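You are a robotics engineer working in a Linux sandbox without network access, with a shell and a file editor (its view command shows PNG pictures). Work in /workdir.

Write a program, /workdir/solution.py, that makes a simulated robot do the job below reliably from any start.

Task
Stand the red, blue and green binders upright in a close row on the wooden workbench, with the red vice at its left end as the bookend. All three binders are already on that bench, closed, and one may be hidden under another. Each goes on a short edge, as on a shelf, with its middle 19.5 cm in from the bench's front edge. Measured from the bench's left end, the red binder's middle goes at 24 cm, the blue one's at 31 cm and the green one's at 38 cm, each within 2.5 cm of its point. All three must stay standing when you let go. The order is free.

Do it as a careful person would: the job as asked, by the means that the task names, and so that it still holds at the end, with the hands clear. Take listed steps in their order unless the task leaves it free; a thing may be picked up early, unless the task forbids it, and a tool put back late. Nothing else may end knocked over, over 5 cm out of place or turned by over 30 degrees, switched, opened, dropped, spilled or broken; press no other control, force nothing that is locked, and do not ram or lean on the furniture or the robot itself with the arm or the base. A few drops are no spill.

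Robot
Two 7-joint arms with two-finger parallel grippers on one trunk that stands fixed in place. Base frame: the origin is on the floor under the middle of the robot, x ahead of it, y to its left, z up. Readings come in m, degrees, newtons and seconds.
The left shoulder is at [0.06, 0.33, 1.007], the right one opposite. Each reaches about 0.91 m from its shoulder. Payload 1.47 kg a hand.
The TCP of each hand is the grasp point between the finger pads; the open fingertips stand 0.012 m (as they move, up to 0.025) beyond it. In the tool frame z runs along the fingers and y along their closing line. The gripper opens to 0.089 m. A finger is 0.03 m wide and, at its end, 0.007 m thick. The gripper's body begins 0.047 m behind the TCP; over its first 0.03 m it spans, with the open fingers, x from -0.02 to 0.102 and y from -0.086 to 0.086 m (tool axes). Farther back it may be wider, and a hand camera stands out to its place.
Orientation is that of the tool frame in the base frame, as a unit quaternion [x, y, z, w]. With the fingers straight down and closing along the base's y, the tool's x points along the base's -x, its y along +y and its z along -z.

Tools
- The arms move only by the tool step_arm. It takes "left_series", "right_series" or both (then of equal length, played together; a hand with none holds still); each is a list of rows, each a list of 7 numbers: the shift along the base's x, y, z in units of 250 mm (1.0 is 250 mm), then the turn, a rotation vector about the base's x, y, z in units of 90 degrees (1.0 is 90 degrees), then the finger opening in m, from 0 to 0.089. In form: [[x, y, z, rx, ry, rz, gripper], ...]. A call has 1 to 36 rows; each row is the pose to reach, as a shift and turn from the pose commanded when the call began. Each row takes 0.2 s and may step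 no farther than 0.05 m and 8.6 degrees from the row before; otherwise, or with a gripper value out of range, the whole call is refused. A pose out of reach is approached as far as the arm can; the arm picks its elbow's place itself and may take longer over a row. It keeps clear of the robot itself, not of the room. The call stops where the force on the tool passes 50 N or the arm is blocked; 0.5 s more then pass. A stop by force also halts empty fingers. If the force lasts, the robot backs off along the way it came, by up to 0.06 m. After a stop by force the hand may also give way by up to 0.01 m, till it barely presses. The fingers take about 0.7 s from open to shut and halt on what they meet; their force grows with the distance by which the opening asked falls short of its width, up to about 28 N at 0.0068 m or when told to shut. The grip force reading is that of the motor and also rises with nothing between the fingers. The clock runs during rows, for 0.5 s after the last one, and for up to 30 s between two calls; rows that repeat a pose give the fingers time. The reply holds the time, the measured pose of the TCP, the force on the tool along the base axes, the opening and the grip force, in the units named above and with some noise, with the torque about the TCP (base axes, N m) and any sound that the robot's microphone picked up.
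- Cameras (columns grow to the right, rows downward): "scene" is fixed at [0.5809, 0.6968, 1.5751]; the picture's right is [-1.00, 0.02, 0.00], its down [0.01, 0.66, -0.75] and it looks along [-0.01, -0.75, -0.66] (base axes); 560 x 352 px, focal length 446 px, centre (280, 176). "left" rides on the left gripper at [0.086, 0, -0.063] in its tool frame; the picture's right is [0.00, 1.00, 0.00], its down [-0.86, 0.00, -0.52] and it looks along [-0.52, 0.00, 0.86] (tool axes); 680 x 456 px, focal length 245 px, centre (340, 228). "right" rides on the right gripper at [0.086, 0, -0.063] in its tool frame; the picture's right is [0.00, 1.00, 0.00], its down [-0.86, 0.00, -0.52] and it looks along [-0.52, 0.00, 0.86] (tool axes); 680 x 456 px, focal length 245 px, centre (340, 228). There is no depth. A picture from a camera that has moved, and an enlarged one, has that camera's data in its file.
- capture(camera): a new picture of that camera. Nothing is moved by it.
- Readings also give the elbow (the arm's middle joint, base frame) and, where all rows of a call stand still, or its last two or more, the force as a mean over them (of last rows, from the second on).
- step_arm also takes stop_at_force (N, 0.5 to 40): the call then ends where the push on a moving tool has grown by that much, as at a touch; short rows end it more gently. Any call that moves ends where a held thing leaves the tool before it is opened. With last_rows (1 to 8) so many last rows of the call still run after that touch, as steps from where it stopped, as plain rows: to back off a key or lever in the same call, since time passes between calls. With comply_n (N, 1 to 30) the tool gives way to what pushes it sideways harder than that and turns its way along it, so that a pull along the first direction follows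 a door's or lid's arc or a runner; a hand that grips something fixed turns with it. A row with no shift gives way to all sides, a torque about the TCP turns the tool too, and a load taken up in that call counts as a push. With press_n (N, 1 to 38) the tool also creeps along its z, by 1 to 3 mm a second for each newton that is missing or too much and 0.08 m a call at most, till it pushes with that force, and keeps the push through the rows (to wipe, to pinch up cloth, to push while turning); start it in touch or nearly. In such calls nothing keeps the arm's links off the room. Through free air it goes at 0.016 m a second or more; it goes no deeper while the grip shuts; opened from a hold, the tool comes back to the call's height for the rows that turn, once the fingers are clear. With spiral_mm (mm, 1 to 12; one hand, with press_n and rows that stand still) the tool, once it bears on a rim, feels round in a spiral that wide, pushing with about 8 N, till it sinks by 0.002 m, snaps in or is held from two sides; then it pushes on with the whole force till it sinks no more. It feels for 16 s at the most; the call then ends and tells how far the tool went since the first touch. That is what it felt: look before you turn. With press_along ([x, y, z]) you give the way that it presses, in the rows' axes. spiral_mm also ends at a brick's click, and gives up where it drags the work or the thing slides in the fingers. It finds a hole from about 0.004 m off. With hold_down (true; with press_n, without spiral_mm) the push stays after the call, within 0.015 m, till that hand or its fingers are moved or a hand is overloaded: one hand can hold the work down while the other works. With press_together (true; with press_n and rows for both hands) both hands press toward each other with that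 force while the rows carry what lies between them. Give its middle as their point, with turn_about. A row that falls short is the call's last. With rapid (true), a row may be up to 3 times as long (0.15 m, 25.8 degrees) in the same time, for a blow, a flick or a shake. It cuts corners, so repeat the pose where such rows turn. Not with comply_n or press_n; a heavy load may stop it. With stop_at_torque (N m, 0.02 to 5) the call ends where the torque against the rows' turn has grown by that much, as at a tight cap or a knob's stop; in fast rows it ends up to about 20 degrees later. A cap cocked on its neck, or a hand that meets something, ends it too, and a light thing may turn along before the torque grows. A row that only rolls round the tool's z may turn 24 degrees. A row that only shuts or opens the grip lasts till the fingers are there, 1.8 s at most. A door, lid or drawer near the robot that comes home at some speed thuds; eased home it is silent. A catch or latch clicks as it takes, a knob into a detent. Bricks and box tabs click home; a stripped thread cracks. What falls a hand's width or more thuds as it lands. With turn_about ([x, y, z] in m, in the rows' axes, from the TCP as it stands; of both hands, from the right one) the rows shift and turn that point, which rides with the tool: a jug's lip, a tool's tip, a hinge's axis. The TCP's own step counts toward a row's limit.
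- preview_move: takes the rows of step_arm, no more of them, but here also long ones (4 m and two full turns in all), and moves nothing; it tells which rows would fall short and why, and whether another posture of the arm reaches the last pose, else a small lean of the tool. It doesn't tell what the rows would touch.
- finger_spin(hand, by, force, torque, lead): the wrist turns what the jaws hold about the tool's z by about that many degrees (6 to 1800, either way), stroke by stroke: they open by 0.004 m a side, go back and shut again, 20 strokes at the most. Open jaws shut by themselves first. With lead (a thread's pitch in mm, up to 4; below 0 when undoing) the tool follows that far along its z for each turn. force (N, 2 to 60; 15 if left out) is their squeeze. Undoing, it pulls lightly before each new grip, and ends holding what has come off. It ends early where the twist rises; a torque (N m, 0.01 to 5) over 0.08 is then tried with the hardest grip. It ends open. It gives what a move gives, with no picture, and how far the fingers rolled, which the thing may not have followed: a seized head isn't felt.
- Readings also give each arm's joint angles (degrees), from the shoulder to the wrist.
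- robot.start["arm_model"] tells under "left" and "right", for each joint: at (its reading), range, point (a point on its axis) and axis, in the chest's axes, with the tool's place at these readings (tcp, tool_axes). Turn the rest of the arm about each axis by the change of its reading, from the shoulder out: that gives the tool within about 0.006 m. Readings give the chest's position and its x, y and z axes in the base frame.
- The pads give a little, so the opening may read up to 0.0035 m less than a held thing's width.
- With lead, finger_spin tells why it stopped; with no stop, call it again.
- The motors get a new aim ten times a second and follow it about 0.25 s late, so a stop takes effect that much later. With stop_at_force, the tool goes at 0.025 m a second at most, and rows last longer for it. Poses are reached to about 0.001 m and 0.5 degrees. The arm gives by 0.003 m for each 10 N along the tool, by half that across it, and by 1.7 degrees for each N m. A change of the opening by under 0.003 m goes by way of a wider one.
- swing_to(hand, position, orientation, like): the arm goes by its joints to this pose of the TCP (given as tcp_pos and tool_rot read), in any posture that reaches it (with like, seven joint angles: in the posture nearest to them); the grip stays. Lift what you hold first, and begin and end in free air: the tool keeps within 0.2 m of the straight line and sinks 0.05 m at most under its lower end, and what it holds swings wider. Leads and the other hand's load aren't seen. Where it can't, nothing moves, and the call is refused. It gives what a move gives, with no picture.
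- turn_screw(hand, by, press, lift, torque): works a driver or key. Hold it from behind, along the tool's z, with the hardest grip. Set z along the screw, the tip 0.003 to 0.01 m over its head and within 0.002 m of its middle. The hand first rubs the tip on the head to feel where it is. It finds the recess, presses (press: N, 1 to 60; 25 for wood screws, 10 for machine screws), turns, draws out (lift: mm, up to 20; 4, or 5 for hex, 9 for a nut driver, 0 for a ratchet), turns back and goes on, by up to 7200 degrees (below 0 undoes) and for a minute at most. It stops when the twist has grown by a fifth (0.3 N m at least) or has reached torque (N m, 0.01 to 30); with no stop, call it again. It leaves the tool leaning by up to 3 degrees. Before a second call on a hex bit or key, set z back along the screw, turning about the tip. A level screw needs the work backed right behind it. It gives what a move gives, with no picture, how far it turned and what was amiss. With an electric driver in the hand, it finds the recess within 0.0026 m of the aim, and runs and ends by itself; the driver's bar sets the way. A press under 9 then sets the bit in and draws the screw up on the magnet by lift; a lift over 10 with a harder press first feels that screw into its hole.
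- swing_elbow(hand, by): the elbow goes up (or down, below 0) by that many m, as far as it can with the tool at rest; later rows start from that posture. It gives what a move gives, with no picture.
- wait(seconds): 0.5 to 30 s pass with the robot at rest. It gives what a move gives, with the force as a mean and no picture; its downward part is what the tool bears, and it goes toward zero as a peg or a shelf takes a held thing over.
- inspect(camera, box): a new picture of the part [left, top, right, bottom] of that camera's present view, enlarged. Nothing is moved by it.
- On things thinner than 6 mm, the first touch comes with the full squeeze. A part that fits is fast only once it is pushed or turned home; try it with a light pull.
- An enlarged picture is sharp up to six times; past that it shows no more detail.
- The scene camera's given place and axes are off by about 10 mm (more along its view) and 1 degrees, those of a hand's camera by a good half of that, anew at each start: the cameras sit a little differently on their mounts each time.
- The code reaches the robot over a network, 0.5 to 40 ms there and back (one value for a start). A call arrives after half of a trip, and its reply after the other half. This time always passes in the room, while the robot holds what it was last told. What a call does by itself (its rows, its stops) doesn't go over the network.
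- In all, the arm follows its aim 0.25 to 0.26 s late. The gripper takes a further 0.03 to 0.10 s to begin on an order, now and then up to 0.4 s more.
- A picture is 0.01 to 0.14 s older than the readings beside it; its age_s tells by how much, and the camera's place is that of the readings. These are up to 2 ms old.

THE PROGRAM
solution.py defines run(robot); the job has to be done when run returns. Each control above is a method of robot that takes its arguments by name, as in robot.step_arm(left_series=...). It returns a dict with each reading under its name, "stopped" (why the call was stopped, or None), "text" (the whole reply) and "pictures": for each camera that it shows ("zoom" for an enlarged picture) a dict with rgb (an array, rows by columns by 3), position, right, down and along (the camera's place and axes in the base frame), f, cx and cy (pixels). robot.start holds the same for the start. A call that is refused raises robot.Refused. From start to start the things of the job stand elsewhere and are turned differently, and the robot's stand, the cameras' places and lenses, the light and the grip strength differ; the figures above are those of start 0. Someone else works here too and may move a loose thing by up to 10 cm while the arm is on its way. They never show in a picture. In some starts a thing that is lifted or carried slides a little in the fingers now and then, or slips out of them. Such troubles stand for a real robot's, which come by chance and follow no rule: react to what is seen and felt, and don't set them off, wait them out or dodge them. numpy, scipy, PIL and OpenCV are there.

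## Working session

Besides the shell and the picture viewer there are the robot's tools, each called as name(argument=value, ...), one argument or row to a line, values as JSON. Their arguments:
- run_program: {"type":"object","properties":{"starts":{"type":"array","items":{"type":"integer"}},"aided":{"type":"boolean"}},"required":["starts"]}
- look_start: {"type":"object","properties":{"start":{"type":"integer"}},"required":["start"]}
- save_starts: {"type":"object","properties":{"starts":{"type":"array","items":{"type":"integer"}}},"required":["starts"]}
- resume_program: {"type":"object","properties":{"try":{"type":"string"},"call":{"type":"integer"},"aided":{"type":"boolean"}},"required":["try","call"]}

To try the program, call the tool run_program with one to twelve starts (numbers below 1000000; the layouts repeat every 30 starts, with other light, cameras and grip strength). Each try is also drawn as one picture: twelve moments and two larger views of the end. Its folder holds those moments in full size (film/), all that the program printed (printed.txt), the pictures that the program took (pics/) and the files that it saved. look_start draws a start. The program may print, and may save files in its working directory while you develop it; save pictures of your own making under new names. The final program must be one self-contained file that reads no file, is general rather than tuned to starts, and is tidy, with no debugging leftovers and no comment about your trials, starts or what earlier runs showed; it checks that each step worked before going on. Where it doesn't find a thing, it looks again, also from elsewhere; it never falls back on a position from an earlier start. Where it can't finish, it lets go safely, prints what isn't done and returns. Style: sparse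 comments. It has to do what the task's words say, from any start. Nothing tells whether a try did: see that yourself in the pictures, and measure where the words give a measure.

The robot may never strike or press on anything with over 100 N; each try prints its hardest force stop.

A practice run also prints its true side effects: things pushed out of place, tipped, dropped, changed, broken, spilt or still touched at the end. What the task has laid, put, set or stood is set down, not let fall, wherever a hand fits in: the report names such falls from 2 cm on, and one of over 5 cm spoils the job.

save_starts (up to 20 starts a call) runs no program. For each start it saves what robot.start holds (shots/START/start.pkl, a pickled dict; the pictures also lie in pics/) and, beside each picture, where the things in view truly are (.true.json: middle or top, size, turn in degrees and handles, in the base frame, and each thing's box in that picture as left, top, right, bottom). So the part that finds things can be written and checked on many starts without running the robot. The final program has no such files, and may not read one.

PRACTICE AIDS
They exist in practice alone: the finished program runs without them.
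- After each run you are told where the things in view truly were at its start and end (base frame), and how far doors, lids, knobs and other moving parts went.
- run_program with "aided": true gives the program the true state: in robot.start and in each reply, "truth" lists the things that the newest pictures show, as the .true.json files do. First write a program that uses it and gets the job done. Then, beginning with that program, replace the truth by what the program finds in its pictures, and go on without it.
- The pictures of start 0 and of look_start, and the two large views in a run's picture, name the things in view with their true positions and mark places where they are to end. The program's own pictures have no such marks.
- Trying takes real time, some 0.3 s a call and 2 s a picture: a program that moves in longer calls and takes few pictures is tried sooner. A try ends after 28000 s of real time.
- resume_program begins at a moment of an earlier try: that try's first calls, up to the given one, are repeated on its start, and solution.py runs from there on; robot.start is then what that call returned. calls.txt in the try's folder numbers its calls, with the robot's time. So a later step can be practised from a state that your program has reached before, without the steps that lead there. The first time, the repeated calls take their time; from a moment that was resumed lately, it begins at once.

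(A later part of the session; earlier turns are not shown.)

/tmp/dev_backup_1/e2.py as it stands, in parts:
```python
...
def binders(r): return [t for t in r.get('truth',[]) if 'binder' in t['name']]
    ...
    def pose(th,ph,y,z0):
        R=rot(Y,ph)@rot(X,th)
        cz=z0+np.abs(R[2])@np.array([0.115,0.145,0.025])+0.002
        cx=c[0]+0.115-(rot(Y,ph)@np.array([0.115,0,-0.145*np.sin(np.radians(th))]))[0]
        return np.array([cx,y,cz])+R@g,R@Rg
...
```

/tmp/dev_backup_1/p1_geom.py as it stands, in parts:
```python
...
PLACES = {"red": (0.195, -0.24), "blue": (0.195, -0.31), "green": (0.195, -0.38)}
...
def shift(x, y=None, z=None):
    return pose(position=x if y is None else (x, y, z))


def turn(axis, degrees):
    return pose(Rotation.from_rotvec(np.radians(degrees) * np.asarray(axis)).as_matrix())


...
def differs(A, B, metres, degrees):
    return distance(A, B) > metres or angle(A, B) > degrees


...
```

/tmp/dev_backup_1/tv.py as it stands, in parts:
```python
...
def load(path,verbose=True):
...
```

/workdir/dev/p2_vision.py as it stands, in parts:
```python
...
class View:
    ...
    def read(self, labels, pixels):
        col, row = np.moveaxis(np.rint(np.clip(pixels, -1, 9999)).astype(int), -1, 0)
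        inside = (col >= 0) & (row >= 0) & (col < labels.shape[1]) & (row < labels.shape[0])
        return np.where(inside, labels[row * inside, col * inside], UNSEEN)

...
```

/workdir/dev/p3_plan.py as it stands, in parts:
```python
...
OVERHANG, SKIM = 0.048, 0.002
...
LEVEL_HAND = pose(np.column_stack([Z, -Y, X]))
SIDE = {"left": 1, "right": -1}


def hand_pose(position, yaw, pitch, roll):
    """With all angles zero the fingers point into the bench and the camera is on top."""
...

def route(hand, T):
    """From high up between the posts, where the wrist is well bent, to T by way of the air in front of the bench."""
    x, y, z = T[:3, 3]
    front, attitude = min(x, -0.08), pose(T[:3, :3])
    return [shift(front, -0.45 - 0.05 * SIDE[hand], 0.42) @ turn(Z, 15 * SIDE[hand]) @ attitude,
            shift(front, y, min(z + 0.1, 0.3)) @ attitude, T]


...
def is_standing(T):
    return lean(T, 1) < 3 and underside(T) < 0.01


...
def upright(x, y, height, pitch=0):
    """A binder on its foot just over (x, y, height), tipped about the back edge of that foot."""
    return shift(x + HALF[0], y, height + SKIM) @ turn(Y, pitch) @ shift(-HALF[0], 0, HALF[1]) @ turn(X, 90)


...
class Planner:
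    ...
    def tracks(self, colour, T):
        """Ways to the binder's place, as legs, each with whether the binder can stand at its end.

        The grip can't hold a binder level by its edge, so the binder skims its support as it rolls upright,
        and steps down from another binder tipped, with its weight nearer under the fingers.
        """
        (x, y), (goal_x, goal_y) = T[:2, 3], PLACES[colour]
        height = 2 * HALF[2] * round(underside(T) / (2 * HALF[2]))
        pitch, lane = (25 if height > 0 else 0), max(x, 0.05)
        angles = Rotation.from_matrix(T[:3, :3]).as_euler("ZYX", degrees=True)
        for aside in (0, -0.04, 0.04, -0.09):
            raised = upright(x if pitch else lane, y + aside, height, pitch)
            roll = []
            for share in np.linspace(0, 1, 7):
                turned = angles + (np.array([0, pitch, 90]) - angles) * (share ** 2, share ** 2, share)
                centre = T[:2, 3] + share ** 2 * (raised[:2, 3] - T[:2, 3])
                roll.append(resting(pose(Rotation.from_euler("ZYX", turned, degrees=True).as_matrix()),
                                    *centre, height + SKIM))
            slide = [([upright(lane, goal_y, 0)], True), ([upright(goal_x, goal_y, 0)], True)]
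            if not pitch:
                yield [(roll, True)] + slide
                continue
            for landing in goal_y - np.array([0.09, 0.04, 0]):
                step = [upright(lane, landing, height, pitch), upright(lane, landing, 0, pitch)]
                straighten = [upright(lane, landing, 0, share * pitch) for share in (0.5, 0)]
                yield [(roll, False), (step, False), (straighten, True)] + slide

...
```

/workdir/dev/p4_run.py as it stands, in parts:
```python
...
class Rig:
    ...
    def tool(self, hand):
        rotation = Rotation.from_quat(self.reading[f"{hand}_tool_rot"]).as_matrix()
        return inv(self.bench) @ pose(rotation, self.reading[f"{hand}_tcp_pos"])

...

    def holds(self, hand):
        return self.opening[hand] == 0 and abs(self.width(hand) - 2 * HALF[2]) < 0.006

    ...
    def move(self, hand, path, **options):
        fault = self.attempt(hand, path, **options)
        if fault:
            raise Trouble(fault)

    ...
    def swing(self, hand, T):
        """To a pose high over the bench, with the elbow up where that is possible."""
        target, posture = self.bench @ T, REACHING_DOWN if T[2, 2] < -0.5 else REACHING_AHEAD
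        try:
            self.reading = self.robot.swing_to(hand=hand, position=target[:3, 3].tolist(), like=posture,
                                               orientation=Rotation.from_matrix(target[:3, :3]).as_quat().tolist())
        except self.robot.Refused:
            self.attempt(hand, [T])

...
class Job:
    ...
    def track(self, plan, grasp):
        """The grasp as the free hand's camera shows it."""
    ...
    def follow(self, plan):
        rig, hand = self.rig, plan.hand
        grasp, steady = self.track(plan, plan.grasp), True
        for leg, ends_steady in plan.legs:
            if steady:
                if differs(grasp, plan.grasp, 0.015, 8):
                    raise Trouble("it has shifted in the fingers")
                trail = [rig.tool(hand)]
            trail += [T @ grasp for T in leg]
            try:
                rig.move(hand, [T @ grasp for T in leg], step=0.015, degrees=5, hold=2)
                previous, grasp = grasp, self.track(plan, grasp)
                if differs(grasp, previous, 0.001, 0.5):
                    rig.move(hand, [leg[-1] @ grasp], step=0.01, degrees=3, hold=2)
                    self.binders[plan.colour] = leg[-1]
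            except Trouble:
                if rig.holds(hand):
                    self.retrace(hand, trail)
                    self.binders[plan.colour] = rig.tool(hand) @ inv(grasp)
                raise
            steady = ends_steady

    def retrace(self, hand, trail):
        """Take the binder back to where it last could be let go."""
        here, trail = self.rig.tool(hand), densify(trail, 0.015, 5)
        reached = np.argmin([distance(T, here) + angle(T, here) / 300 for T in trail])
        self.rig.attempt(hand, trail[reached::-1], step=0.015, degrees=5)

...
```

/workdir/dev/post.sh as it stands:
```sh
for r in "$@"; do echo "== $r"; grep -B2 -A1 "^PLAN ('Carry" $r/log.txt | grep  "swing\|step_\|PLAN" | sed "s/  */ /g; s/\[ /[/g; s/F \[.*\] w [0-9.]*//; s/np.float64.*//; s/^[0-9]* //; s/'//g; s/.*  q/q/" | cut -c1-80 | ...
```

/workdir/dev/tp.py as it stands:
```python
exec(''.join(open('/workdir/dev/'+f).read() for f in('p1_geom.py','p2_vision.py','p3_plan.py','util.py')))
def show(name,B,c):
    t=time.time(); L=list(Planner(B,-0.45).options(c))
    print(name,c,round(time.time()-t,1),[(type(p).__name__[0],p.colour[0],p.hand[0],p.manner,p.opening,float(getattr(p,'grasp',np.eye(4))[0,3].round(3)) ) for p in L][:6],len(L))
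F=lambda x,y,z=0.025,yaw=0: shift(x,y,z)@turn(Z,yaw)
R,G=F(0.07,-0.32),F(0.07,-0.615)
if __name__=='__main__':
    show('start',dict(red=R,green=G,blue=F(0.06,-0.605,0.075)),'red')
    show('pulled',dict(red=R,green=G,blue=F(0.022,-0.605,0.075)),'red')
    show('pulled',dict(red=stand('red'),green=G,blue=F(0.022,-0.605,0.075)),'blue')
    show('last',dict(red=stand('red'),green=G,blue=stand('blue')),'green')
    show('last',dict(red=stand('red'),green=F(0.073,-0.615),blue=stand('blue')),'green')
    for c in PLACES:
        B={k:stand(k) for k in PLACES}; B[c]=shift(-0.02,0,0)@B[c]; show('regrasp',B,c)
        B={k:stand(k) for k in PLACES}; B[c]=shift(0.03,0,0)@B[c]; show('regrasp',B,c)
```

```bash
cd /workdir && sed 's/  */ /g; s/\[ /[/g' runs/021_start1/log.txt | cut -c1-170 | sed -n '/^61 /,/^80 /p'; for r in runs/021_start{3,7,8,13,22,233}; do sed 's/  */ /g; s/\[ /[/g' $r/log.txt | grep -A9 "PLAN ('Carry', 'blue'" | grep step_ | cut -c1-150; echo; done
```

```text
61 swing r 133.2 [-138 -399 421] [-15 0 -90] F [-0.2, 0.3, -1.0] w 0.0888 q [75 -6 10 104 -88 101 8] 
62 preview right_series every row is in reach
PLAN ('Carry', 'blue', 'right', (0.07, 0), 0.089, np.float64(-0.094)) 0.1
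63 step_ r 136.8 [-137 -535 75] [0 0 -90] F [0.4, -0.2, 0.9] w 0.0888 q [75 -14 6 165 -97 84 62] 
REFRESH 1 0.2 red [195 -242 145] [0 0 90] err [1 0 0] | blue [16 -605 75] [0 0 0] err [0 0 0] | green [70 -615 25] [0 0 0] err [0 0 0]
65 step_ r 140.2 [-78 -535 75] [0 0 -90] F [0.2, 0.2, 0.1] w 0.0888 q [67 -11 -1 162 -111 79 63] 
66 step_ r 141.7 [-78 -535 75] [0 0 -90] F [1.2, -3.0, 6.0] w 0.05 q [67 -11 -1 162 -111 79 63] 
TRACK blue exp [16 -606 75] [0 0 0] got [16 -605 75] [0 0 0] ('err [0 0 0]', np.float64(0.93)) 0.1
68 step_ r 147.8 [32 -608 339] [-2 24 -2] F [-1.2, -4.1, 3.1] w 0.0546 q [73 -39 -28 128 -80 55 74] 
TRACK blue exp [90 -613 237] [-2 24 88] got [90 -613 226] [-2 18 88] ('err [-1 12 2]', np.float64(0.93)) 0.1
70 step_ r 149.6 [44 -603 346] [2 32 2] F [0.9, -0.4, -4.1] w 0.0526 q [77 -37 -33 121 -69 56 66] 
71 step_ r 154.3 [78 -401 301] [0 31 1] F [0.6, 0.1, -7.5] w 0.0501 q [82 1 -35 100 -57 48 76] 
TRACK blue exp [121 -400 182] [0 25 91] got [128 -400 180] [0 24 91] ('err [1 2 1]', np.float64(0.92)) 0.1
73 step_ r 155.8 [74 -399 304] [0 32 0] F [0.0, 0.0, -7.5] w 0.0501 q [82 2 -34 98 -54 49 73] 
74 step_ r 158.8 [-44 -400 238] [0 7 0] F [0.2, 0.8, -4.3] w 0.0501 q [92 -11 -23 129 -98 70 119] 
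TRACK blue exp [51 -399 149] [0 -1 90] got [49 -399 148] [0 0 90] ('err [0 2 2]', np.float64(0.92)) 0.1
76 step_ r 160.4 [-44 -400 238] [0 7 0] F [-0.7, 0.0, -3.3] w 0.0501 q [92 -11 -23 129 -98 70 119] stopped in row 4 (right hand): the force on the tool changed by as muc 
77 step_ r 161.7 [-44 -400 238] [0 8 0] F [-0.3, -0.6, -0.2] w 0.0578 q [92 -10 -23 129 -97 70 119] 
78 step_ r 163.4 [-103 -400 246] [0 8 0] F [-0.3, -1.1, -0.8] w 0.0578 q [94 -14 -16 132 -92 79 117] 
79 step_ r 165.6 [-104 -400 420] [-15 7 0] F [-0.2, -0.7, -1.1] w 0.0578 q [91 -5 -10 99 -83 96 95] 
80 swing r 168.6 [-77 -837 437] [27 45 36] F [-0.2, 0.3, 0.1] w 0.0578 q [3 -39 -17 104 18 78 -3] 
63 step_ r 137.6 [-141 -535 76] [0 0 -90] F [0.3, 0.0, -0.8] w 0.0888 q [64 -12 4 163 -109 79 63] 
65 step_ r 141.2 [-79 -532 74] [0 0 -90] F [0.5, 0.2, 0.5] w 0.0888 q [58 -6 -2 157 -121 74 65] 
66 step_ r 142.7 [-79 -532 75] [0 0 -90] F [-1.8, 0.1, 2.5] w 0.0499 q [58 -6 -2 157 -121 74 65] 
68 step_ r 148.8 [32 -603 333] [0 25 0] F [-0.2, -2.0, -5.1] w 0.0499 q [65 -28 -31 122 -74 41 71] 
70 step_ r 154.3 [67 -401 286] [0 25 0] F [0.2, -0.1, -8.0] w 0.0499 q [67 6 -25 99 -66 40 83] 

68 step_ r 145.5 [-133 -531 74] [0 0 -90] F [1.0, -0.1, 0.3] w 0.0889 q [63 -2 8 152 -106 81 62] 
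70 step_ r 148.8 [-74 -533 76] [0 0 -90] F [-0.6, -0.2, 0.7] w 0.0889 q [58 2 3 148 -116 75 62] 
71 step_ r 151.1 [-74 -534 76] [0 0 -90] F [-0.6, -0.2, -1.3] w 0.0499 q [58 1 3 148 -116 75 62] 
73 step_ r 157.1 [34 -600 334] [0 25 0] F [0.0, 1.3, -7.3] w 0.0499 q [59 -19 -23 117 -69 40 74] 
75 step_ r 161.8 [66 -401 287] [0 25 0] F [-0.6, 0.4, -5.8] w 0.0499 q [67 14 -21 90 -62 44 82] 

71 step_ r 145.3 [-139 -538 76] [1 0 -90] F [0.3, -0.1, 0.7] w 0.0888 q [60 -8 -3 159 -121 74 65] 
73 step_ r 148.7 [-78 -537 74] [1 0 -90] F [-0.4, -0.4, -0.3] w 0.0888 q [54 -1 -8 151 -130 69 67] 
74 step_ r 150.2 [-78 -537 75] [1 0 -90] F [-1.0, -0.6, 1.9] w 0.0501 q [54 -1 -8 151 -130 69 67] 
76 step_ r 156.2 [33 -606 332] [0 25 0] F [-0.6, -0.6, -7.8] w 0.0501 q [58 -17 -34 115 -67 30 66] 
78 step_ r 161.7 [67 -399 287] [0 25 0] F [0.3, 0.2, -8.4] w 0.0501 q [66 15 -30 90 -57 35 77] 

54 step_ r 124.9 [-138 -531 75] [0 0 -90] F [-0.1, 0.3, 0.7] w 0.0887 q [64 -21 -1 171 -114 77 63] 
56 step_ r 128.4 [-78 -531 76] [0 0 -90] F [-0.5, 0.0, -0.8] w 0.0887 q [56 -14 -8 164 -127 72 65] 
57 step_ r 130.7 [-77 -531 76] [0 0 -90] F [-0.3, 0.8, 0.4] w 0.0499 q [56 -14 -8 164 -127 72 65] 
59 step_ r 136.8 [30 -600 335] [0 25 0] F [0.2, 0.4, -7.2] w 0.0499 q [67 -36 -36 126 -78 42 68] 
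61 step_ r 141.6 [68 -400 285] [0 25 0] F [-0.9, 0.0, -8.4] w 0.0499 q [72 -1 -33 106 -69 38 83] 

55 step_ r 124.2 [-136 -533 75] [-1 0 -90] F [-0.5, 0.5, -0.5] w 0.0887 q [70 -25 8 174 -99 81 60] 
57 step_ r 127.6 [-76 -533 75] [0 0 -90] F [0.2, 0.1, 0.3] w 0.0887 q [60 -19 -1 169 -117 76 63] 
58 step_ r 129.1 [-76 -533 75] [0 0 -90] F [-0.4, -0.7, 0.8] w 0.0498 q [60 -19 -1 170 -117 76 63] 
60 step_ r 136.0 [34 -603 334] [0 25 0] F [-0.6, 0.7, -7.7] w 0.0498 q [69 -45 -31 131 -78 51 68] 
62 step_ r 140.8 [66 -400 286] [0 25 0] F [-0.5, -0.5, -7.3] w 0.0498 q [76 -9 -29 113 -75 47 88] 

66 step_ r 141.6 [-137 -536 76] [1 0 -90] F [0.1, 1.2, -0.2] w 0.0887 q [70 -5 13 156 -97 86 62] 
68 step_ r 145.1 [-77 -535 73] [0 0 -90] F [-0.1, 0.0, 0.1] w 0.0887 q [63 -2 7 152 -107 80 62] 
69 step_ r 146.6 [-77 -535 75] [0 0 -90] F [-0.8, -1.4, 3.9] w 0.0502 q [63 -2 7 152 -107 80 62] 
71 step_ r 152.7 [35 -604 334] [0 25 0] F [-1.0, 1.0, -8.1] w 0.0502 q [64 -28 -21 124 -73 48 76] 
73 step_ r 157.4 [66 -400 287] [0 25 0] F [-1.6, 0.4, -4.1] w 0.0502 q [66 7 -13 96 -67 50 87] 
```

```bash
cd /workdir && cp -r dev /tmp/dev_backup_2 && python3 - <<'EOF'
import re
p='dev/p3_plan.py'; s=open(p).read()
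s=s.replace('''SIDE = {"left": 1, "right": -1}
''','''SIDE = {"left": 1, "right": -1}
# The outer binders go a little outward, to leave room for a finger.
AIMS = {colour: (x, y + wider) for (colour, (x, y)), wider in zip(PLACES.items(), (0.005, 0, -0.005))}
''')
s=s.replace('''def route(hand, T):
    """From high up between the posts, where the wrist is well bent, to T by way of the air in front of the bench."""
    x, y, z = T[:3, 3]
    front, attitude = min(x, -0.08), pose(T[:3, :3])
    return [shift(front, -0.45 - 0.05 * SIDE[hand], 0.42) @ turn(Z, 15 * SIDE[hand]) @ attitude,
            shift(front, y, min(z + 0.1, 0.3)) @ attitude, T]
''','''def points_down(tool):
    return tool[2, 2] < -0.5


def route(hand, T):
    """From high up, where the wrist is well bent, to T by way of the air in front of the bench."""
    x, y, z = T[:3, 3]
    front, attitude = min(x, -0.08), pose(T[:3, :3])
    across = shift(front, -0.45 - 0.05 * SIDE[hand], 0.42) @ turn(Z, 15 * SIDE[hand])
    high = shift(front, y, 0.38) if points_down(T) else across
    return [high @ attitude, shift(front, y, min(z + 0.1, 0.3)) @ attitude, T]
''')
s=s.replace("T[:2, 3], PLACES[colour]\n        height","T[:2, 3], AIMS[colour]\n        height")
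s=s.replace('''            slide = [([upright(lane, goal_y, 0)], True), ([upright(goal_x, goal_y, 0)], True)]
            if not pitch:
                yield [(roll, True)] + slide
                continue
''','''            rolling = [(roll, True)] if is_standing(T) else [(roll[:3], False), (roll[3:5], False), (roll[5:], not pitch)]
            slide = [([upright(lane, goal_y, 0)], True), ([upright(goal_x, goal_y, 0)], True)]
            if not pitch:
                yield rolling + slide
                continue
''')
s=s.replace("yield [(roll, False), (step, False), (straighten, True)] + slide","yield rolling + [(step, False), (straighten, True)] + slide")
open(p,'w').write(s)
p='dev/p4_run.py'; s=open(p).read()
s=s.replace("REACHING_DOWN if T[2, 2] < -0.5 else","REACHING_DOWN if points_down(T) else")
s=s.replace('''    def holds(self, hand):''','''    def load(self, hand):
        return -self.reading[f"{hand}_ft_force"][2]

    def holds(self, hand):''')
s=s.replace('''                previous, grasp = grasp, self.track(plan, grasp)
                if differs(grasp, previous, 0.001, 0.5):
                    rig.move(hand, [leg[-1] @ grasp], step=0.01, degrees=3, hold=2)
                    self.binders[plan.colour] = leg[-1]
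''','''                grasp = self.track(plan, grasp)
                grasp = self.align(hand, leg[-1], grasp)
                self.binders[plan.colour] = rig.tool(hand) @ inv(grasp)
''')
s=s.replace('''    def retrace(self''','''    def align(self, hand, T, grasp):
        """Bring the held binder exactly to T, easing it up where the hand presses it down. Gives the grasp."""
        rig, uphill = self.rig, T[2, :3] * (1, 1, 0) / norm(T[2, :2]) ** 2
        for _ in range(4):
            if rig.load(hand) < 2.5:
                grasp = shift(uphill * max(0, rig.tool(hand)[2, 3] + SKIM - (T @ grasp)[2, 3])) @ grasp
            elif not differs(rig.tool(hand), T @ grasp, 0.002, 1):
                break
            rig.move(hand, [T @ grasp], step=0.01, degrees=3, hold=2)
        return grasp

    def retrace(self''')
open(p,'w').write(s)
EOF
dev/build.sh dbg.py; python3 dev/tp.py
```

```text
1137 solution.py
start red 0.9 [('C', 'r', 'r', (0, 0), 0.089, -0.097), ('C', 'r', 'r', (0, -15), 0.089, -0.1), ('C', 'r', 'l', (0, 0), 0.089, -0.097), ('C', 'r', 'l', (0, -15), 0.089, -0.1), ('C', 'r', 'r', (0, 0), 0.089, -0.097), ('C', 'r', 'r', (0, -15), 0.089, -0.1)] 20
pulled red 1.0 [('C', 'r', 'r', (0, 0), 0.089, -0.097), ('C', 'r', 'r', (0, -15), 0.089, -0.1), ('C', 'r', 'l', (0, 0), 0.089, -0.097), ('C', 'r', 'l', (0, -15), 0.089, -0.1), ('C', 'r', 'r', (0, 0), 0.089, -0.097), ('C', 'r', 'r', (0, -15), 0.089, -0.1)] 20
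pulled blue 0.7 [('C', 'b', 'r', (0.07, 0), 0.089, -0.094), ('C', 'b', 'r', (0.07, -15), 0.089, -0.097), ('C', 'b', 'l', (0.07, 0), 0.089, -0.094), ('C', 'b', 'l', (0.07, -15), 0.089, -0.097), ('C', 'b', 'r', (0.07, 0), 0.089, -0.094), ('C', 'b', 'r', (0.07, -15), 0.089, -0.097)] 8
last green 1.5 [('C', 'g', 'r', (0, 0), 0.089, -0.097), ('C', 'g', 'r', (0, -15), 0.089, -0.1), ('C', 'g', 'r', (0.07, -15), 0.089, -0.1), ('C', 'g', 'l', (0, 0), 0.089, -0.097), ('C', 'g', 'l', (0, -15), 0.089, -0.1), ('C', 'g', 'l', (0.07, -15), 0.089, -0.1)] 24
last green 1.3 [('C', 'g', 'r', (0, 0), 0.089, -0.1), ('C', 'g', 'r', (0, -15), 0.089, -0.103), ('C', 'g', 'r', (0.07, -15), 0.089, -0.103), ('C', 'g', 'l', (0, 0), 0.089, -0.1), ('C', 'g', 'l', (0, -15), 0.089, -0.103), ('C', 'g', 'l', (0.07, -15), 0.089, -0.103)] 24
regrasp red 1.4 [('C', 'r', 'r', (0, -15), 0.089, -0.127), ('C', 'r', 'r', (0.07, -15), 0.089, -0.127), ('C', 'r', 'l', (0, -15), 0.089, -0.127), ('C', 'r', 'l', (0.07, -15), 0.089, -0.127), ('C', 'r', 'r', (0, -15), 0.089, -0.127), ('C', 'r', 'r', (0.07, -15), 0.089, -0.127)] 8
regrasp red 0.5 [] 0
regrasp blue 0.7 [('C', 'b', 'r', (0, 0), 0.089, -0.127), ('C', 'b', 'r', (0, -15), 0.089, -0.127), ('C', 'b', 'r', (0.07, -15), 0.089, -0.127), ('C', 'b', 'l', (0, 0), 0.089, -0.127), ('C', 'b', 'l', (0, -15), 0.089, -0.127), ('C', 'b', 'l', (0.07, -15), 0.089, -0.127)] 6
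regrasp blue 0.2 [] 0
regrasp green 1.2 [('C', 'g', 'r', (0, 0), 0.089, -0.127), ('C', 'g', 'r', (0, -15), 0.089, -0.127), ('C', 'g', 'r', (0.07, -15), 0.089, -0.127), ('C', 'g', 'l', (0, 0), 0.089, -0.127), ('C', 'g', 'l', (0, -15), 0.089, -0.127), ('C', 'g', 'l', (0.07, -15), 0.089, -0.127)] 12
regrasp green 0.4 [] 0
```

```bash
cd /workdir && grep -n "def stand" -A3 dev/util.py; cat > dev/tp2.py <<'EOF'
exec(open('/workdir/dev/tp.py').read().split("if __name__")[0])
st=lambda c: shift(*AIMS[c],0.145)@turn(X,90)
for c in PLACES:
    for d in ((-0.06,0),(-0.03,0),(0.018,0),(0.03,0),(0.05,0),(0.07,0),(0,0.015),(0,-0.015)):
        B={k:st(k) for k in PLACES}; B[c]=shift(*d,0)@B[c]; show(f'regrasp {d}',B,c)
EOF
python3 dev/tp2.py | cut -c1-150
```

```text
46:def stand(c): return shift(0,0,-SKIM)@upright(*PLACES[c],0)
regrasp (-0.06, 0) red 0.9 [('C', 'r', 'r', (0, -15), 0.089, -0.1), ('C', 'r', 'r', (0.07, -15), 0.089, -0.094), ('C', 'r', 'l', (0, -15), 0.089, -0.1
regrasp (-0.03, 0) red 0.8 [('C', 'r', 'r', (0, -15), 0.06, -0.1), ('C', 'r', 'r', (0.07, -15), 0.06, -0.094), ('C', 'r', 'l', (0, -15), 0.06, -0.1), 
regrasp (0.018, 0) red 0.5 [('C', 'r', 'r', (0, -15), 0.06, -0.127), ('C', 'r', 'r', (0.07, -15), 0.06, -0.127), ('C', 'r', 'l', (0, -15), 0.06, -0.12
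regrasp (0.03, 0) red 0.3 [('C', 'r', 'r', (0.07, -15), 0.06, -0.127), ('C', 'r', 'l', (0.07, -15), 0.06, -0.127), ('C', 'r', 'r', (0.07, -15), 0.06, 
regrasp (0.05, 0) red 0.1 [] 0
regrasp (0.07, 0) red 0.1 [] 0
regrasp (0, 0.015) red 0.2 [('C', 'r', 'r', (0.07, -15), 0.089, -0.094), ('C', 'r', 'l', (0.07, -15), 0.089, -0.094)] 2
regrasp (0, -0.015) red 0.1 [] 0
regrasp (-0.06, 0) blue 0.5 [('C', 'b', 'r', (0, 0), 0.089, -0.094), ('C', 'b', 'r', (0, -15), 0.089, -0.1), ('C', 'b', 'r', (0.07, -15), 0.089, -0.09
regrasp (-0.03, 0) blue 0.5 [('C', 'b', 'r', (0, 0), 0.06, -0.094), ('C', 'b', 'r', (0, -15), 0.06, -0.1), ('C', 'b', 'r', (0.07, -15), 0.06, -0.094),
regrasp (0.018, 0) blue 0.5 [('C', 'b', 'r', (0, 0), 0.06, -0.127), ('C', 'b', 'r', (0, -15), 0.06, -0.127), ('C', 'b', 'r', (0.07, -15), 0.06, -0.127
regrasp (0.03, 0) blue 0.3 [('C', 'b', 'r', (0, 0), 0.06, -0.127), ('C', 'b', 'r', (0.07, -15), 0.06, -0.127), ('C', 'b', 'l', (0, 0), 0.06, -0.127), 
regrasp (0.05, 0) blue 0.1 [] 0
regrasp (0.07, 0) blue 0.1 [] 0
regrasp (0, 0.015) blue 0.1 [] 0
regrasp (0, -0.015) blue 0.1 [] 0
regrasp (-0.06, 0) green 0.9 [('C', 'g', 'r', (0, 0), 0.089, -0.094), ('C', 'g', 'r', (0, -15), 0.089, -0.1), ('C', 'g', 'r', (0.07, -15), 0.089, -0.0
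regrasp (-0.03, 0) green 0.8 [('C', 'g', 'r', (0, 0), 0.06, -0.094), ('C', 'g', 'r', (0, -15), 0.06, -0.1), ('C', 'g', 'r', (0.07, -15), 0.06, -0.094)
regrasp (0.018, 0) green 1.0 [('C', 'g', 'r', (0, 0), 0.06, -0.127), ('C', 'g', 'r', (0, -15), 0.06, -0.127), ('C', 'g', 'r', (0.07, -15), 0.06, -0.12
regrasp (0.03, 0) green 0.5 [('C', 'g', 'r', (0, 0), 0.06, -0.127), ('C', 'g', 'r', (0.07, -15), 0.06, -0.127), ('C', 'g', 'l', (0, 0), 0.06, -0.127),
regrasp (0.05, 0) green 0.2 [] 0
regrasp (0.07, 0) green 0.1 [] 0
regrasp (0, 0.015) green 0.1 [] 0
regrasp (0, -0.015) green 0.3 [('C', 'g', 'r', (0, 0), 0.089, -0.094), ('C', 'g', 'r', (0, -15), 0.089, -0.1), ('C', 'g', 'r', (0.07, -15), 0.089, -0.
```

run_program(
  starts=[0,1,1025,22,7,8],
  aided=true,
)

```text
start 0: the program ran to its end; ended at 216 s after 113 calls; force stops 0; side effects: none; picture: runs/023_start0/film.png
truly, at the start (base frame, m): report binder middle [0.65, 0.18, 0.925], turned 26.0 degrees; fitting bench top top [0.905, -0.25, 0.9], turned -90.0 degrees; report binder middle [0.64, -0.105, 0.975], turned 50.0 degrees; report binder middle [0.65, -0.115, 0.925], turned 20.0 degrees; vice screw bar middle [0.5, 0.41, 0.946], turned to -0.0 degrees (shut 0.0, open 200.0); vice jaw middle [0.574, 0.41, 0.97], slid to -0.0 (shut 0.0, open 0.08)
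truly, at the end (base frame, m): report binder middle [0.772, 0.266, 1.045], turned 90.0 degrees; fitting bench top top [0.905, -0.25, 0.9], turned -90.0 degrees; report binder middle [0.773, 0.189, 1.045], turned 90.0 degrees; report binder middle [0.774, 0.115, 1.045], turned 90.0 degrees; vice jaw middle [0.574, 0.41, 0.97], slid to -0.0 (shut 0.0, open 0.08); vice screw bar middle [0.5, 0.41, 0.946], turned to -0.0 degrees (shut 0.0, open 200.0)
truly, parts that move: vice screw bar turns from 0 (shut) to 200 (open) degrees: -0 at the start, -0 to -0 on the way, -0 at the end; vice jaw slides from 0 (shut) to 80 (open) mm: -0 at the start, -0 to -0 on the way, -0 at the end
All three binders stand in their places.

start 1: the program ran to its end; ended at 215 s after 116 calls; force stops 0; side effects: none; picture: runs/023_start1/film.png
truly, at the start (base frame, m): report binder middle [0.55, 0.13, 0.925], turned 26.0 degrees; fitting bench top top [0.805, -0.3, 0.9], turned -90.0 degrees; report binder middle [0.54, -0.155, 0.975], turned 50.0 degrees; report binder middle [0.55, -0.165, 0.925], turned 20.0 degrees; vice screw bar middle [0.4, 0.36, 0.946], turned to -0.0 degrees (shut 0.0, open 200.0); vice jaw middle [0.474, 0.36, 0.97], slid to -0.0 (shut 0.0, open 0.08)
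truly, at the end (base frame, m): report binder middle [0.673, 0.213, 1.045], turned 89.0 degrees; fitting bench top top [0.805, -0.3, 0.9], turned -90.0 degrees; report binder middle [0.675, 0.137, 1.045], turned 89.0 degrees; report binder middle [0.672, 0.064, 1.045], turned 90.0 degrees; vice jaw middle [0.474, 0.36, 0.97], slid to -0.0 (shut 0.0, open 0.08); vice screw bar middle [0.4, 0.36, 0.946], turned to -0.0 degrees (shut 0.0, open 200.0)
truly, parts that move: vice screw bar turns from 0 (shut) to 200 (open) degrees: -0 at the start, -0 to -0 on the way, -0 at the end; vice jaw slides from 0 (shut) to 80 (open) mm: -0 at the start, -0 to -0 on the way, -0 at the end
All three binders stand in their places.

start 1025: the program ran to its end; ended at 215 s after 114 calls; force stops 0; side effects: none; picture: runs/023_start1025/film.png
truly, at the start (base frame, m): report binder middle [0.65, 0.08, 0.925], turned 26.0 degrees; fitting bench top top [0.905, -0.35, 0.9], turned -90.0 degrees; report binder middle [0.64, -0.205, 0.975], turned 50.0 degrees; report binder middle [0.65, -0.215, 0.925], turned 20.0 degrees; vice screw bar middle [0.5, 0.31, 0.946], turned to -0.0 degrees (shut 0.0, open 200.0); vice jaw middle [0.574, 0.31, 0.97], slid to -0.0 (shut 0.0, open 0.08)
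truly, at the end (base frame, m): report binder middle [0.772, 0.165, 1.045], turned 90.0 degrees; fitting bench top top [0.905, -0.35, 0.9], turned -90.0 degrees; report binder middle [0.772, 0.09, 1.045], turned 91.0 degrees; report binder middle [0.774, 0.014, 1.045], turned 89.0 degrees; vice jaw middle [0.574, 0.31, 0.97], slid to -0.0 (shut 0.0, open 0.08); vice screw bar middle [0.5, 0.31, 0.946], turned to -0.0 degrees (shut 0.0, open 200.0)
truly, parts that move: vice screw bar turns from 0 (shut) to 200 (open) degrees: -0 at the start, -0 to -0 on the way, -0 at the end; vice jaw slides from 0 (shut) to 80 (open) mm: -0 at the start, -0 to -0 on the way, -0 at the end
All three binders stand in their places.

start 22: the program ran to its end; ended at 215 s after 120 calls; force stops 0; side effects: none; picture: runs/023_start22/film.png
truly, at the start (base frame, m): report binder middle [0.55, 0.08, 0.925], turned 26.0 degrees; fitting bench top top [0.805, -0.35, 0.9], turned -90.0 degrees; report binder middle [0.54, -0.205, 0.975], turned 50.0 degrees; report binder middle [0.55, -0.215, 0.925], turned 20.0 degrees; vice screw bar middle [0.4, 0.31, 0.946], turned to -0.0 degrees (shut 0.0, open 200.0); vice jaw middle [0.474, 0.31, 0.97], slid to -0.0 (shut 0.0, open 0.08)
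truly, at the end (base frame, m): report binder middle [0.674, 0.165, 1.045], turned 90.0 degrees; fitting bench top top [0.805, -0.35, 0.9], turned -90.0 degrees; report binder middle [0.675, 0.089, 1.045], turned 89.0 degrees; report binder middle [0.673, 0.015, 1.045], turned 90.0 degrees; vice jaw middle [0.474, 0.31, 0.97], slid to -0.0 (shut 0.0, open 0.08); vice screw bar middle [0.4, 0.31, 0.946], turned to -0.0 degrees (shut 0.0, open 200.0)
truly, parts that move: vice screw bar turns from 0 (shut) to 200 (open) degrees: -0 at the start, -0 to -0 on the way, -0 at the end; vice jaw slides from 0 (shut) to 80 (open) mm: -0 at the start, -0 to -0 on the way, -0 at the end
All three binders stand in their places.

start 7: the program ran to its end; ended at 218 s after 118 calls; force stops 0; side effects: none; picture: runs/023_start7/film.png
truly, at the start (base frame, m): report binder middle [0.6, 0.18, 0.925], turned 26.0 degrees; fitting bench top top [0.855, -0.25, 0.9], turned -90.0 degrees; report binder middle [0.59, -0.105, 0.975], turned 50.0 degrees; report binder middle [0.6, -0.115, 0.925], turned 20.0 degrees; vice screw bar middle [0.45, 0.41, 0.946], turned to -0.0 degrees (shut 0.0, open 200.0); vice jaw middle [0.524, 0.41, 0.97], slid to -0.0 (shut 0.0, open 0.08)
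truly, at the end (base frame, m): report binder middle [0.724, 0.262, 1.045], turned 89.0 degrees; fitting bench top top [0.855, -0.25, 0.9], turned -90.0 degrees; report binder middle [0.724, 0.189, 1.045], turned 90.0 degrees; report binder middle [0.723, 0.114, 1.045], turned 90.0 degrees; vice jaw middle [0.524, 0.41, 0.97], slid to -0.0 (shut 0.0, open 0.08); vice screw bar middle [0.45, 0.41, 0.946], turned to -0.0 degrees (shut 0.0, open 200.0)
truly, parts that move: vice screw bar turns from 0 (shut) to 200 (open) degrees: -0 at the start, -0 to -0 on the way, -0 at the end; vice jaw slides from 0 (shut) to 80 (open) mm: -0 at the start, -0 to -0 on the way, -0 at the end
All three binders stand in their places.

start 8: the program ran to its end; ended at 217 s after 116 calls; force stops 0; side effects: none; picture: runs/023_start8/film.png
truly, at the start (base frame, m): report binder middle [0.65, 0.13, 0.925], turned 26.0 degrees; fitting bench top top [0.905, -0.3, 0.9], turned -90.0 degrees; report binder middle [0.64, -0.155, 0.975], turned 50.0 degrees; report binder middle [0.65, -0.165, 0.925], turned 20.0 degrees; vice screw bar middle [0.5, 0.36, 0.946], turned to -0.0 degrees (shut 0.0, open 200.0); vice jaw middle [0.575, 0.36, 0.97], slid to -0.0 (shut 0.0, open 0.08)
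truly, at the end (base frame, m): report binder middle [0.774, 0.215, 1.045], turned 90.0 degrees; fitting bench top top [0.905, -0.3, 0.9], turned -90.0 degrees; report binder middle [0.775, 0.138, 1.045], turned 90.0 degrees; report binder middle [0.775, 0.064, 1.045], turned 90.0 degrees; vice jaw middle [0.575, 0.36, 0.97], slid to -0.0 (shut 0.0, open 0.08); vice screw bar middle [0.5, 0.36, 0.946], turned to -0.0 degrees (shut 0.0, open 200.0)
truly, parts that move: vice screw bar turns from 0 (shut) to 200 (open) degrees: -0 at the start, -0 to -0 on the way, -0 at the end; vice jaw slides from 0 (shut) to 80 (open) mm: -0 at the start, -0 to -0 on the way, -0 at the end
All three binders stand in their places.
```

```bash
cd /workdir && sh dev/post.sh runs/023_*; sed 's/  */ /g; s/\[ /[/g; s/ q \[.*\]//; s/np.float64//' runs/023_start1025/log.txt | cut -c1-150 | sed -n '/^19 /,$p' | grep -v "swing\|preview"
```

```text
== runs/023_start0
q [32 14 44 85 -100 91 5] 	PLAN (Carry, red, right, (0, 0), 0.089, 	q [41 44 34 104 -122 92 47] 
q [65 8 10 89 -91 90 6] 	PLAN (Carry, blue, right, (0.07, 0), 0.089, 	q [60 0 2 150 -114 77 63] 
q [32 14 43 84 -99 90 5] 	PLAN (Carry, green, right, (0, 0), 0.089, 	q [17 6 29 155 -133 79 74] 
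ound no way there; nothing moved
ound no way there; nothing moved
== runs/023_start1
q [76 -4 2 103 -89 94 8] 	PLAN (Carry, red, right, (0, 0), 0.089, 	q [77 28 2 120 -100 85 59] 
q [77 -6 9 104 -87 101 8] 	PLAN (Carry, blue, right, (0.07, 0), 0.089, 	q [74 -13 7 164 -96 85 62] 
q [73 -4 5 103 -89 94 8] 	PLAN (Carry, green, right, (0, 0), 0.089, 	q [71 -11 -11 174 -120 84 75] 
== runs/023_start1025
q [60 -7 1 105 -92 76 8] 	PLAN (Carry, red, right, (0, 0), 0.089, 	q [62 26 1 123 -113 77 62] 
q [64 -12 5 110 -90 83 8] 	PLAN (Carry, blue, right, (0.07, 0), 0.089, 	q [58 -16 -8 166 -127 73 65] 
q [58 -7 3 106 -92 76 9] 	PLAN (Carry, green, right, (0, 0), 0.089, 	q [51 -4 -22 166 -150 75 80] 
== runs/023_start22
q [66 -14 9 112 -88 90 9] 	PLAN (Carry, red, right, (0, 0), 0.089, 	q [68 22 9 130 -103 87 62] 
q [68 -15 14 113 -85 97 8] 	PLAN (Carry, blue, right, (0.07, 0), 0.089, 	q [70 -25 8 174 -99 81 60] 
q [65 -1 13 99 -87 108 8] 	PLAN (Carry, green, right, (0, -15), 0.089, 	q [59 -6 5 169 -100 87 74] 
s right hand would fall short: row 3 (row 3: the arm would meet the robot's body; short by 0.062 m and 0.0 degrees; another po
== runs/023_start7
q [63 7 11 89 -91 90 6] 	PLAN (Carry, red, right, (0, 0), 0.089, 	q [68 37 6 106 -105 83 53] 
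q [68 5 14 92 -90 96 7] 	PLAN (Carry, blue, right, (0.07, 0), 0.089, 	q [65 -3 7 154 -106 81 62] 
q [61 8 13 89 -92 90 6] 	PLAN (Carry, green, right, (0, 0), 0.089, 	q [51 1 4 161 -124 80 75] 
== runs/023_start8
q [63 1 2 96 -92 80 8] 	PLAN (Carry, red, right, (0, 0), 0.089, 	q [68 32 -3 113 -109 76 58] 
q [63 -2 8 100 -90 86 8] 	PLAN (Carry, blue, right, (0.07, 0), 0.089, 	q [60 -7 -3 158 -120 75 65] 
q [62 1 2 96 -91 80 8] 	PLAN (Carry, green, right, (0, 0), 0.089, 	q [56 1 -18 161 -140 76 79] 
PLAN ('Push', 'blue', 'right', (65,), 0.089, (0.0)) 0.5
21 step_ r 62.2 [209 -606 143] [0 65 0] F [0.1, 0.1, -0.7] w 0.089 
REFRESH 1 0.4 red [71 -321 25] [0 0 0] err [1 -1 0] | blue [61 -608 75] [0 0 0] err [1 -3 0] | green? [60 -605 25] [0 0 0] err [-10 10 0]
23 step_ r 65.4 [209 -606 87] [0 65 0] F [-0.2, -0.4, 0.3] w 0.089 
24 step_ r 68.8 [150 -605 92] [0 65 0] F [5.4, -0.7, 2.5] w 0.089 
25 step_ r 70.7 [160 -605 166] [0 65 0] F [0.1, -0.3, 0.3] w 0.089 
26 step_ r 74.0 [-81 -605 378] [0 65 0] F [-0.1, 0.1, 0.8] w 0.089 
28 step_ r 78.0 [-77 -836 436] [27 45 36] F [-0.5, -0.4, 0.6] w 0.089 
REFRESH 2 0.6 red [71 -319 25] [0 0 0] err [1 1 0] | blue [16 -603 75] [0 0 0] err [1 0 0] | green [69 -613 25] [0 0 0] err [-1 2 0]
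PLAN ('Carry', 'red', 'right', (0, 0), 0.089, (-0.097)) 0.1
33 step_ r 85.3 [-86 -318 26] [0 0 -90] F [-0.2, 0.3, -0.9] w 0.089 
REFRESH 1 0.3 red [71 -320 25] [0 0 0] err [1 0 0] | blue [16 -604 75] [0 0 0] err [1 -1 0] | green [69 -614 25] [0 0 0] err [-1 1 0]
35 step_ r 88.8 [-27 -319 26] [0 0 -90] F [-0.1, 0.7, 0.2] w 0.089 
36 step_ r 90.5 [-28 -319 25] [0 0 -90] F [0.8, 2.2, 0.2] w 0.0502 
TRACK red exp [69 -319 25] [0 0 0] got [71 -320 25] [0 0 0] ('err [1 0 0]', (0.94)) 0.2
38 step_ r 93.6 [-25 -319 96] [0 0 -61] F [-0.8, 0.4, -3.5] w 0.0504 
TRACK red exp [72 -319 96] [0 0 29] got [72 -325 93] [-3 1 29] ('err [0 -2 -1]', (0.9)) 0.1
40 step_ r 95.2 [-27 -316 96] [2 -1 -60] F [0.6, -0.1, -5.0] w 0.0501 
41 step_ r 97.7 [-26 -317 142] [2 -2 -29] F [-0.9, -0.5, -7.6] w 0.0501 
TRACK red exp [71 -318 140] [0 0 61] got None 0.3
43 step_ r 100.5 [-28 -318 150] [0 -3 0] F [-0.2, -0.3, -5.8] w 0.0501 
TRACK red exp [70 -318 149] [0 0 90] got [69 -318 149] [0 2 90] ('err [0 0 0]', (0.94)) 0.1
45 step_ r 102.8 [-26 -236 150] [0 -3 0] F [-0.7, -1.7, -3.1] w 0.0501 
TRACK red exp [72 -237 148] [0 0 90] got [71 -237 148] [0 2 90] ('err [0 0 -1]', (0.91)) 0.1
47 step_ r 104.2 [-27 -235 149] [0 -3 0] F [0.2, -2.1, -3.7] w 0.0501 
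48 step_ r 107.0 [98 -235 150] [0 -3 0] F [1.3, -0.1, -3.5] w 0.0501 
TRACK red exp [196 -235 147] [0 0 90] got [197 -235 147] [0 2 90] ('err [2 1 -1]', (0.66)) 0.1
50 step_ r 109.0 [96 -234 146] [0 -2 0] F [-0.2, 0.3, -3.6] w 0.0501 stopped in row 6 (right hand): the force on the tool changed by as muc 
51 step_ r 110.3 [97 -235 147] [0 -3 0] F [-0.5, 0.5, 0.9] w 0.0574 
52 step_ r 112.0 [37 -235 144] [0 -2 0] F [-0.8, -0.2, 0.3] w 0.0574 
53 step_ r 115.7 [-81 -400 421] [-15 -2 0] F [-0.3, -0.1, -0.1] w 0.0574 
55 step_ r 120.2 [-77 -836 436] [27 44 36] F [0.4, -0.1, -0.3] w 0.0887 
REFRESH 2 0.4 red [192 -233 145] [0 0 90] err [0 2 0] | blue [14 -604 75] [0 0 0] err [1 0 0] | green [70 -614 25] [0 0 0] err [0 1 0]
PLAN ('Carry', 'blue', 'right', (0.07, 0), 0.089, (-0.094)) 0.1
60 step_ r 127.4 [-140 -535 75] [1 0 -90] F [0.0, -0.5, 0.3] w 0.0887 
REFRESH 1 0.3 red [194 -235 145] [0 0 90] err [2 0 0] | blue [14 -604 75] [0 0 0] err [1 0 0] | green [69 -615 25] [0 0 0] err [-1 0 0]
62 step_ r 130.8 [-79 -534 75] [0 0 -90] F [-0.5, -0.8, -0.4] w 0.0887 
63 step_ r 132.3 [-79 -534 75] [0 0 -90] F [1.9, 0.9, 0.3] w 0.05 
TRACK blue exp [15 -604 75] [0 0 0] got [14 -604 75] [0 0 0] ('err [1 0 0]', (0.93)) 0.1
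65 step_ r 135.9 [-72 -543 192] [1 3 -60] F [-0.6, -0.3, -6.8] w 0.05 
TRACK blue exp [20 -602 151] [1 3 30] got None 0.3
67 step_ r 138.8 [-36 -570 286] [0 11 -31] F [-0.4, -0.1, -5.9] w 0.05 
TRACK blue exp [46 -606 210] [0 11 59] got [42 -609 206] [-1 11 59] ('err [0 -1 -1]', (0.9)) 0.1
69 step_ r 140.2 [-35 -569 288] [0 11 -30] F [-0.1, -0.3, -6.1] w 0.05 
70 step_ r 142.7 [30 -605 335] [0 25 1] F [-0.2, 0.4, -7.5] w 0.05 
TRACK blue exp [85 -604 231] [0 25 91] got [82 -604 232] [0 25 91] ('err [0 1 2]', (0.93)) 0.1
72 step_ r 147.5 [66 -399 285] [0 25 0] F [0.3, 0.0, -5.9] w 0.05 
TRACK blue exp [121 -398 181] [0 25 90] got [119 -398 180] [0 25 90] ('err [1 1 0]', (0.88)) 0.1
74 step_ r 150.7 [-44 -399 219] [1 -1 0] F [-1.7, 1.0, -1.3] w 0.05 
TRACK blue exp [51 -398 150] [1 -1 90] got [48 -398 146] [1 0 90] ('err [1 0 0]', (0.92)) 0.1
76 step_ r 152.0 [-44 -400 219] [0 0 0] F [1.1, 1.7, -3.8] w 0.05 
77 step_ r 154.3 [-44 -312 221] [-1 1 0] F [0.6, -0.5, -5.8] w 0.05 
TRACK blue exp [48 -313 146] [-1 1 90] got [46 -313 147] [-1 1 90] ('err [0 1 0]', (0.85)) 0.1
79 step_ r 155.7 [-44 -310 220] [0 1 0] F [-0.1, 0.5, -7.4] w 0.05 
80 step_ r 158.6 [102 -310 221] [0 0 0] F [1.1, 1.4, -6.8] w 0.05 
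TRACK blue exp [197 -310 148] [0 0 90] got None 0.4
82 step_ r 161.2 [101 -310 217] [0 -2 0] F [0.3, 0.4, -5.0] w 0.05 stopped in row 8 (right hand): the force on the tool changed by as muc 
83 step_ r 163.3 [101 -310 217] [0 -1 0] F [-0.1, 0.0, -0.3] w 0.0577 
84 step_ r 165.0 [42 -310 216] [0 -1 0] F [0.3, 0.2, -0.2] w 0.0577 
85 step_ r 167.9 [-80 -401 422] [-15 -1 0] F [0.0, -0.4, -0.3] w 0.0577 
87 step_ r 172.5 [-76 -836 437] [27 45 37] F [0.7, -0.2, 0.3] w 0.0887 
REFRESH 2 0.6 red [194 -234 145] [0 0 90] err [2 1 0] | blue [191 -309 145] [0 0 90] err [-1 1 0] | green [71 -615 25] [0 0 0] err [1 0 0]
PLAN ('Carry', 'green', 'right', (0, 0), 0.089, (-0.097)) 0.1
92 step_ r 180.4 [-88 -613 26] [0 0 -90] F [-0.5, 0.2, 0.8] w 0.0887 
REFRESH 1 0.4 red [194 -235 145] [0 0 90] err [2 0 0] | blue? [191 -309 145] [0 0 90] err [-1 1 0] | green [72 -616 25] [0 0 0] err [2 -1 0]
94 step_ r 184.0 [-26 -615 25] [0 0 -90] F [0.4, 0.2, 0.4] w 0.0887 
95 step_ r 186.0 [-26 -616 25] [0 0 -90] F [-1.8, -0.3, 5.0] w 0.0501 
TRACK green exp [71 -616 25] [0 0 0] got [71 -617 25] [0 0 0] ('err [1 -2 0]', (0.93)) 0.1
97 step_ r 189.5 [-26 -615 95] [0 0 -61] F [0.3, -0.5, -5.5] w 0.0534 
TRACK green exp [71 -615 95] [0 0 29] got None 0.4
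99 step_ r 192.4 [-26 -615 140] [0 0 -29] F [0.5, -1.1, -5.1] w 0.0518 
TRACK green exp [71 -616 140] [0 0 61] got [70 -619 135] [-1 2 61] ('err [1 -2 -5]', (0.85)) 0.1
101 step_ r 195.1 [-26 -615 147] [0 0 0] F [0.2, -0.6, -5.3] w 0.051 
TRACK green exp [71 -615 147] [0 0 90] got [72 -615 148] [0 1 90] ('err [2 1 0]', (0.92)) 0.1
103 step_ r 199.4 [-27 -385 146] [0 0 0] F [-0.3, -1.4, -4.8] w 0.0503 
TRACK green exp [70 -385 147] [0 0 90] got [70 -385 149] [0 1 90] ('err [1 2 1]', (0.84)) 0.1
105 step_ r 202.3 [98 -386 146] [0 0 0] F [-0.6, 0.5, -4.6] w 0.0499 
TRACK green exp [195 -385 147] [0 0 90] got [195 -385 148] [0 1 90] ('err [1 2 1]', (0.75)) 0.1
107 step_ r 204.6 [98 -384 143] [0 -1 0] F [-2.0, -0.7, -1.5] w 0.0499 stopped in row 8 (right hand): the force on the tool changed by as muc 
108 step_ r 205.9 [98 -385 143] [0 0 0] F [0.0, 0.4, 0.0] w 0.0574 
109 step_ r 207.4 [39 -385 144] [0 0 0] F [-0.2, 0.0, -1.0] w 0.0574 
110 step_ r 210.6 [-81 -402 420] [-15 0 0] F [0.3, 0.1, 1.1] w 0.0574 
112 step_ r 214.9 [-77 -837 436] [27 44 36] F [-0.4, 0.1, 0.5] w 0.0888 
REFRESH 2 2.9 red [193 -234 145] [0 0 90] err [1 1 0] | blue [193 -309 145] [0 0 90] err [1 1 0] | green [192 -385 145] [-1 0 90] err [-2 1 0]
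PLAN None 0.0
```

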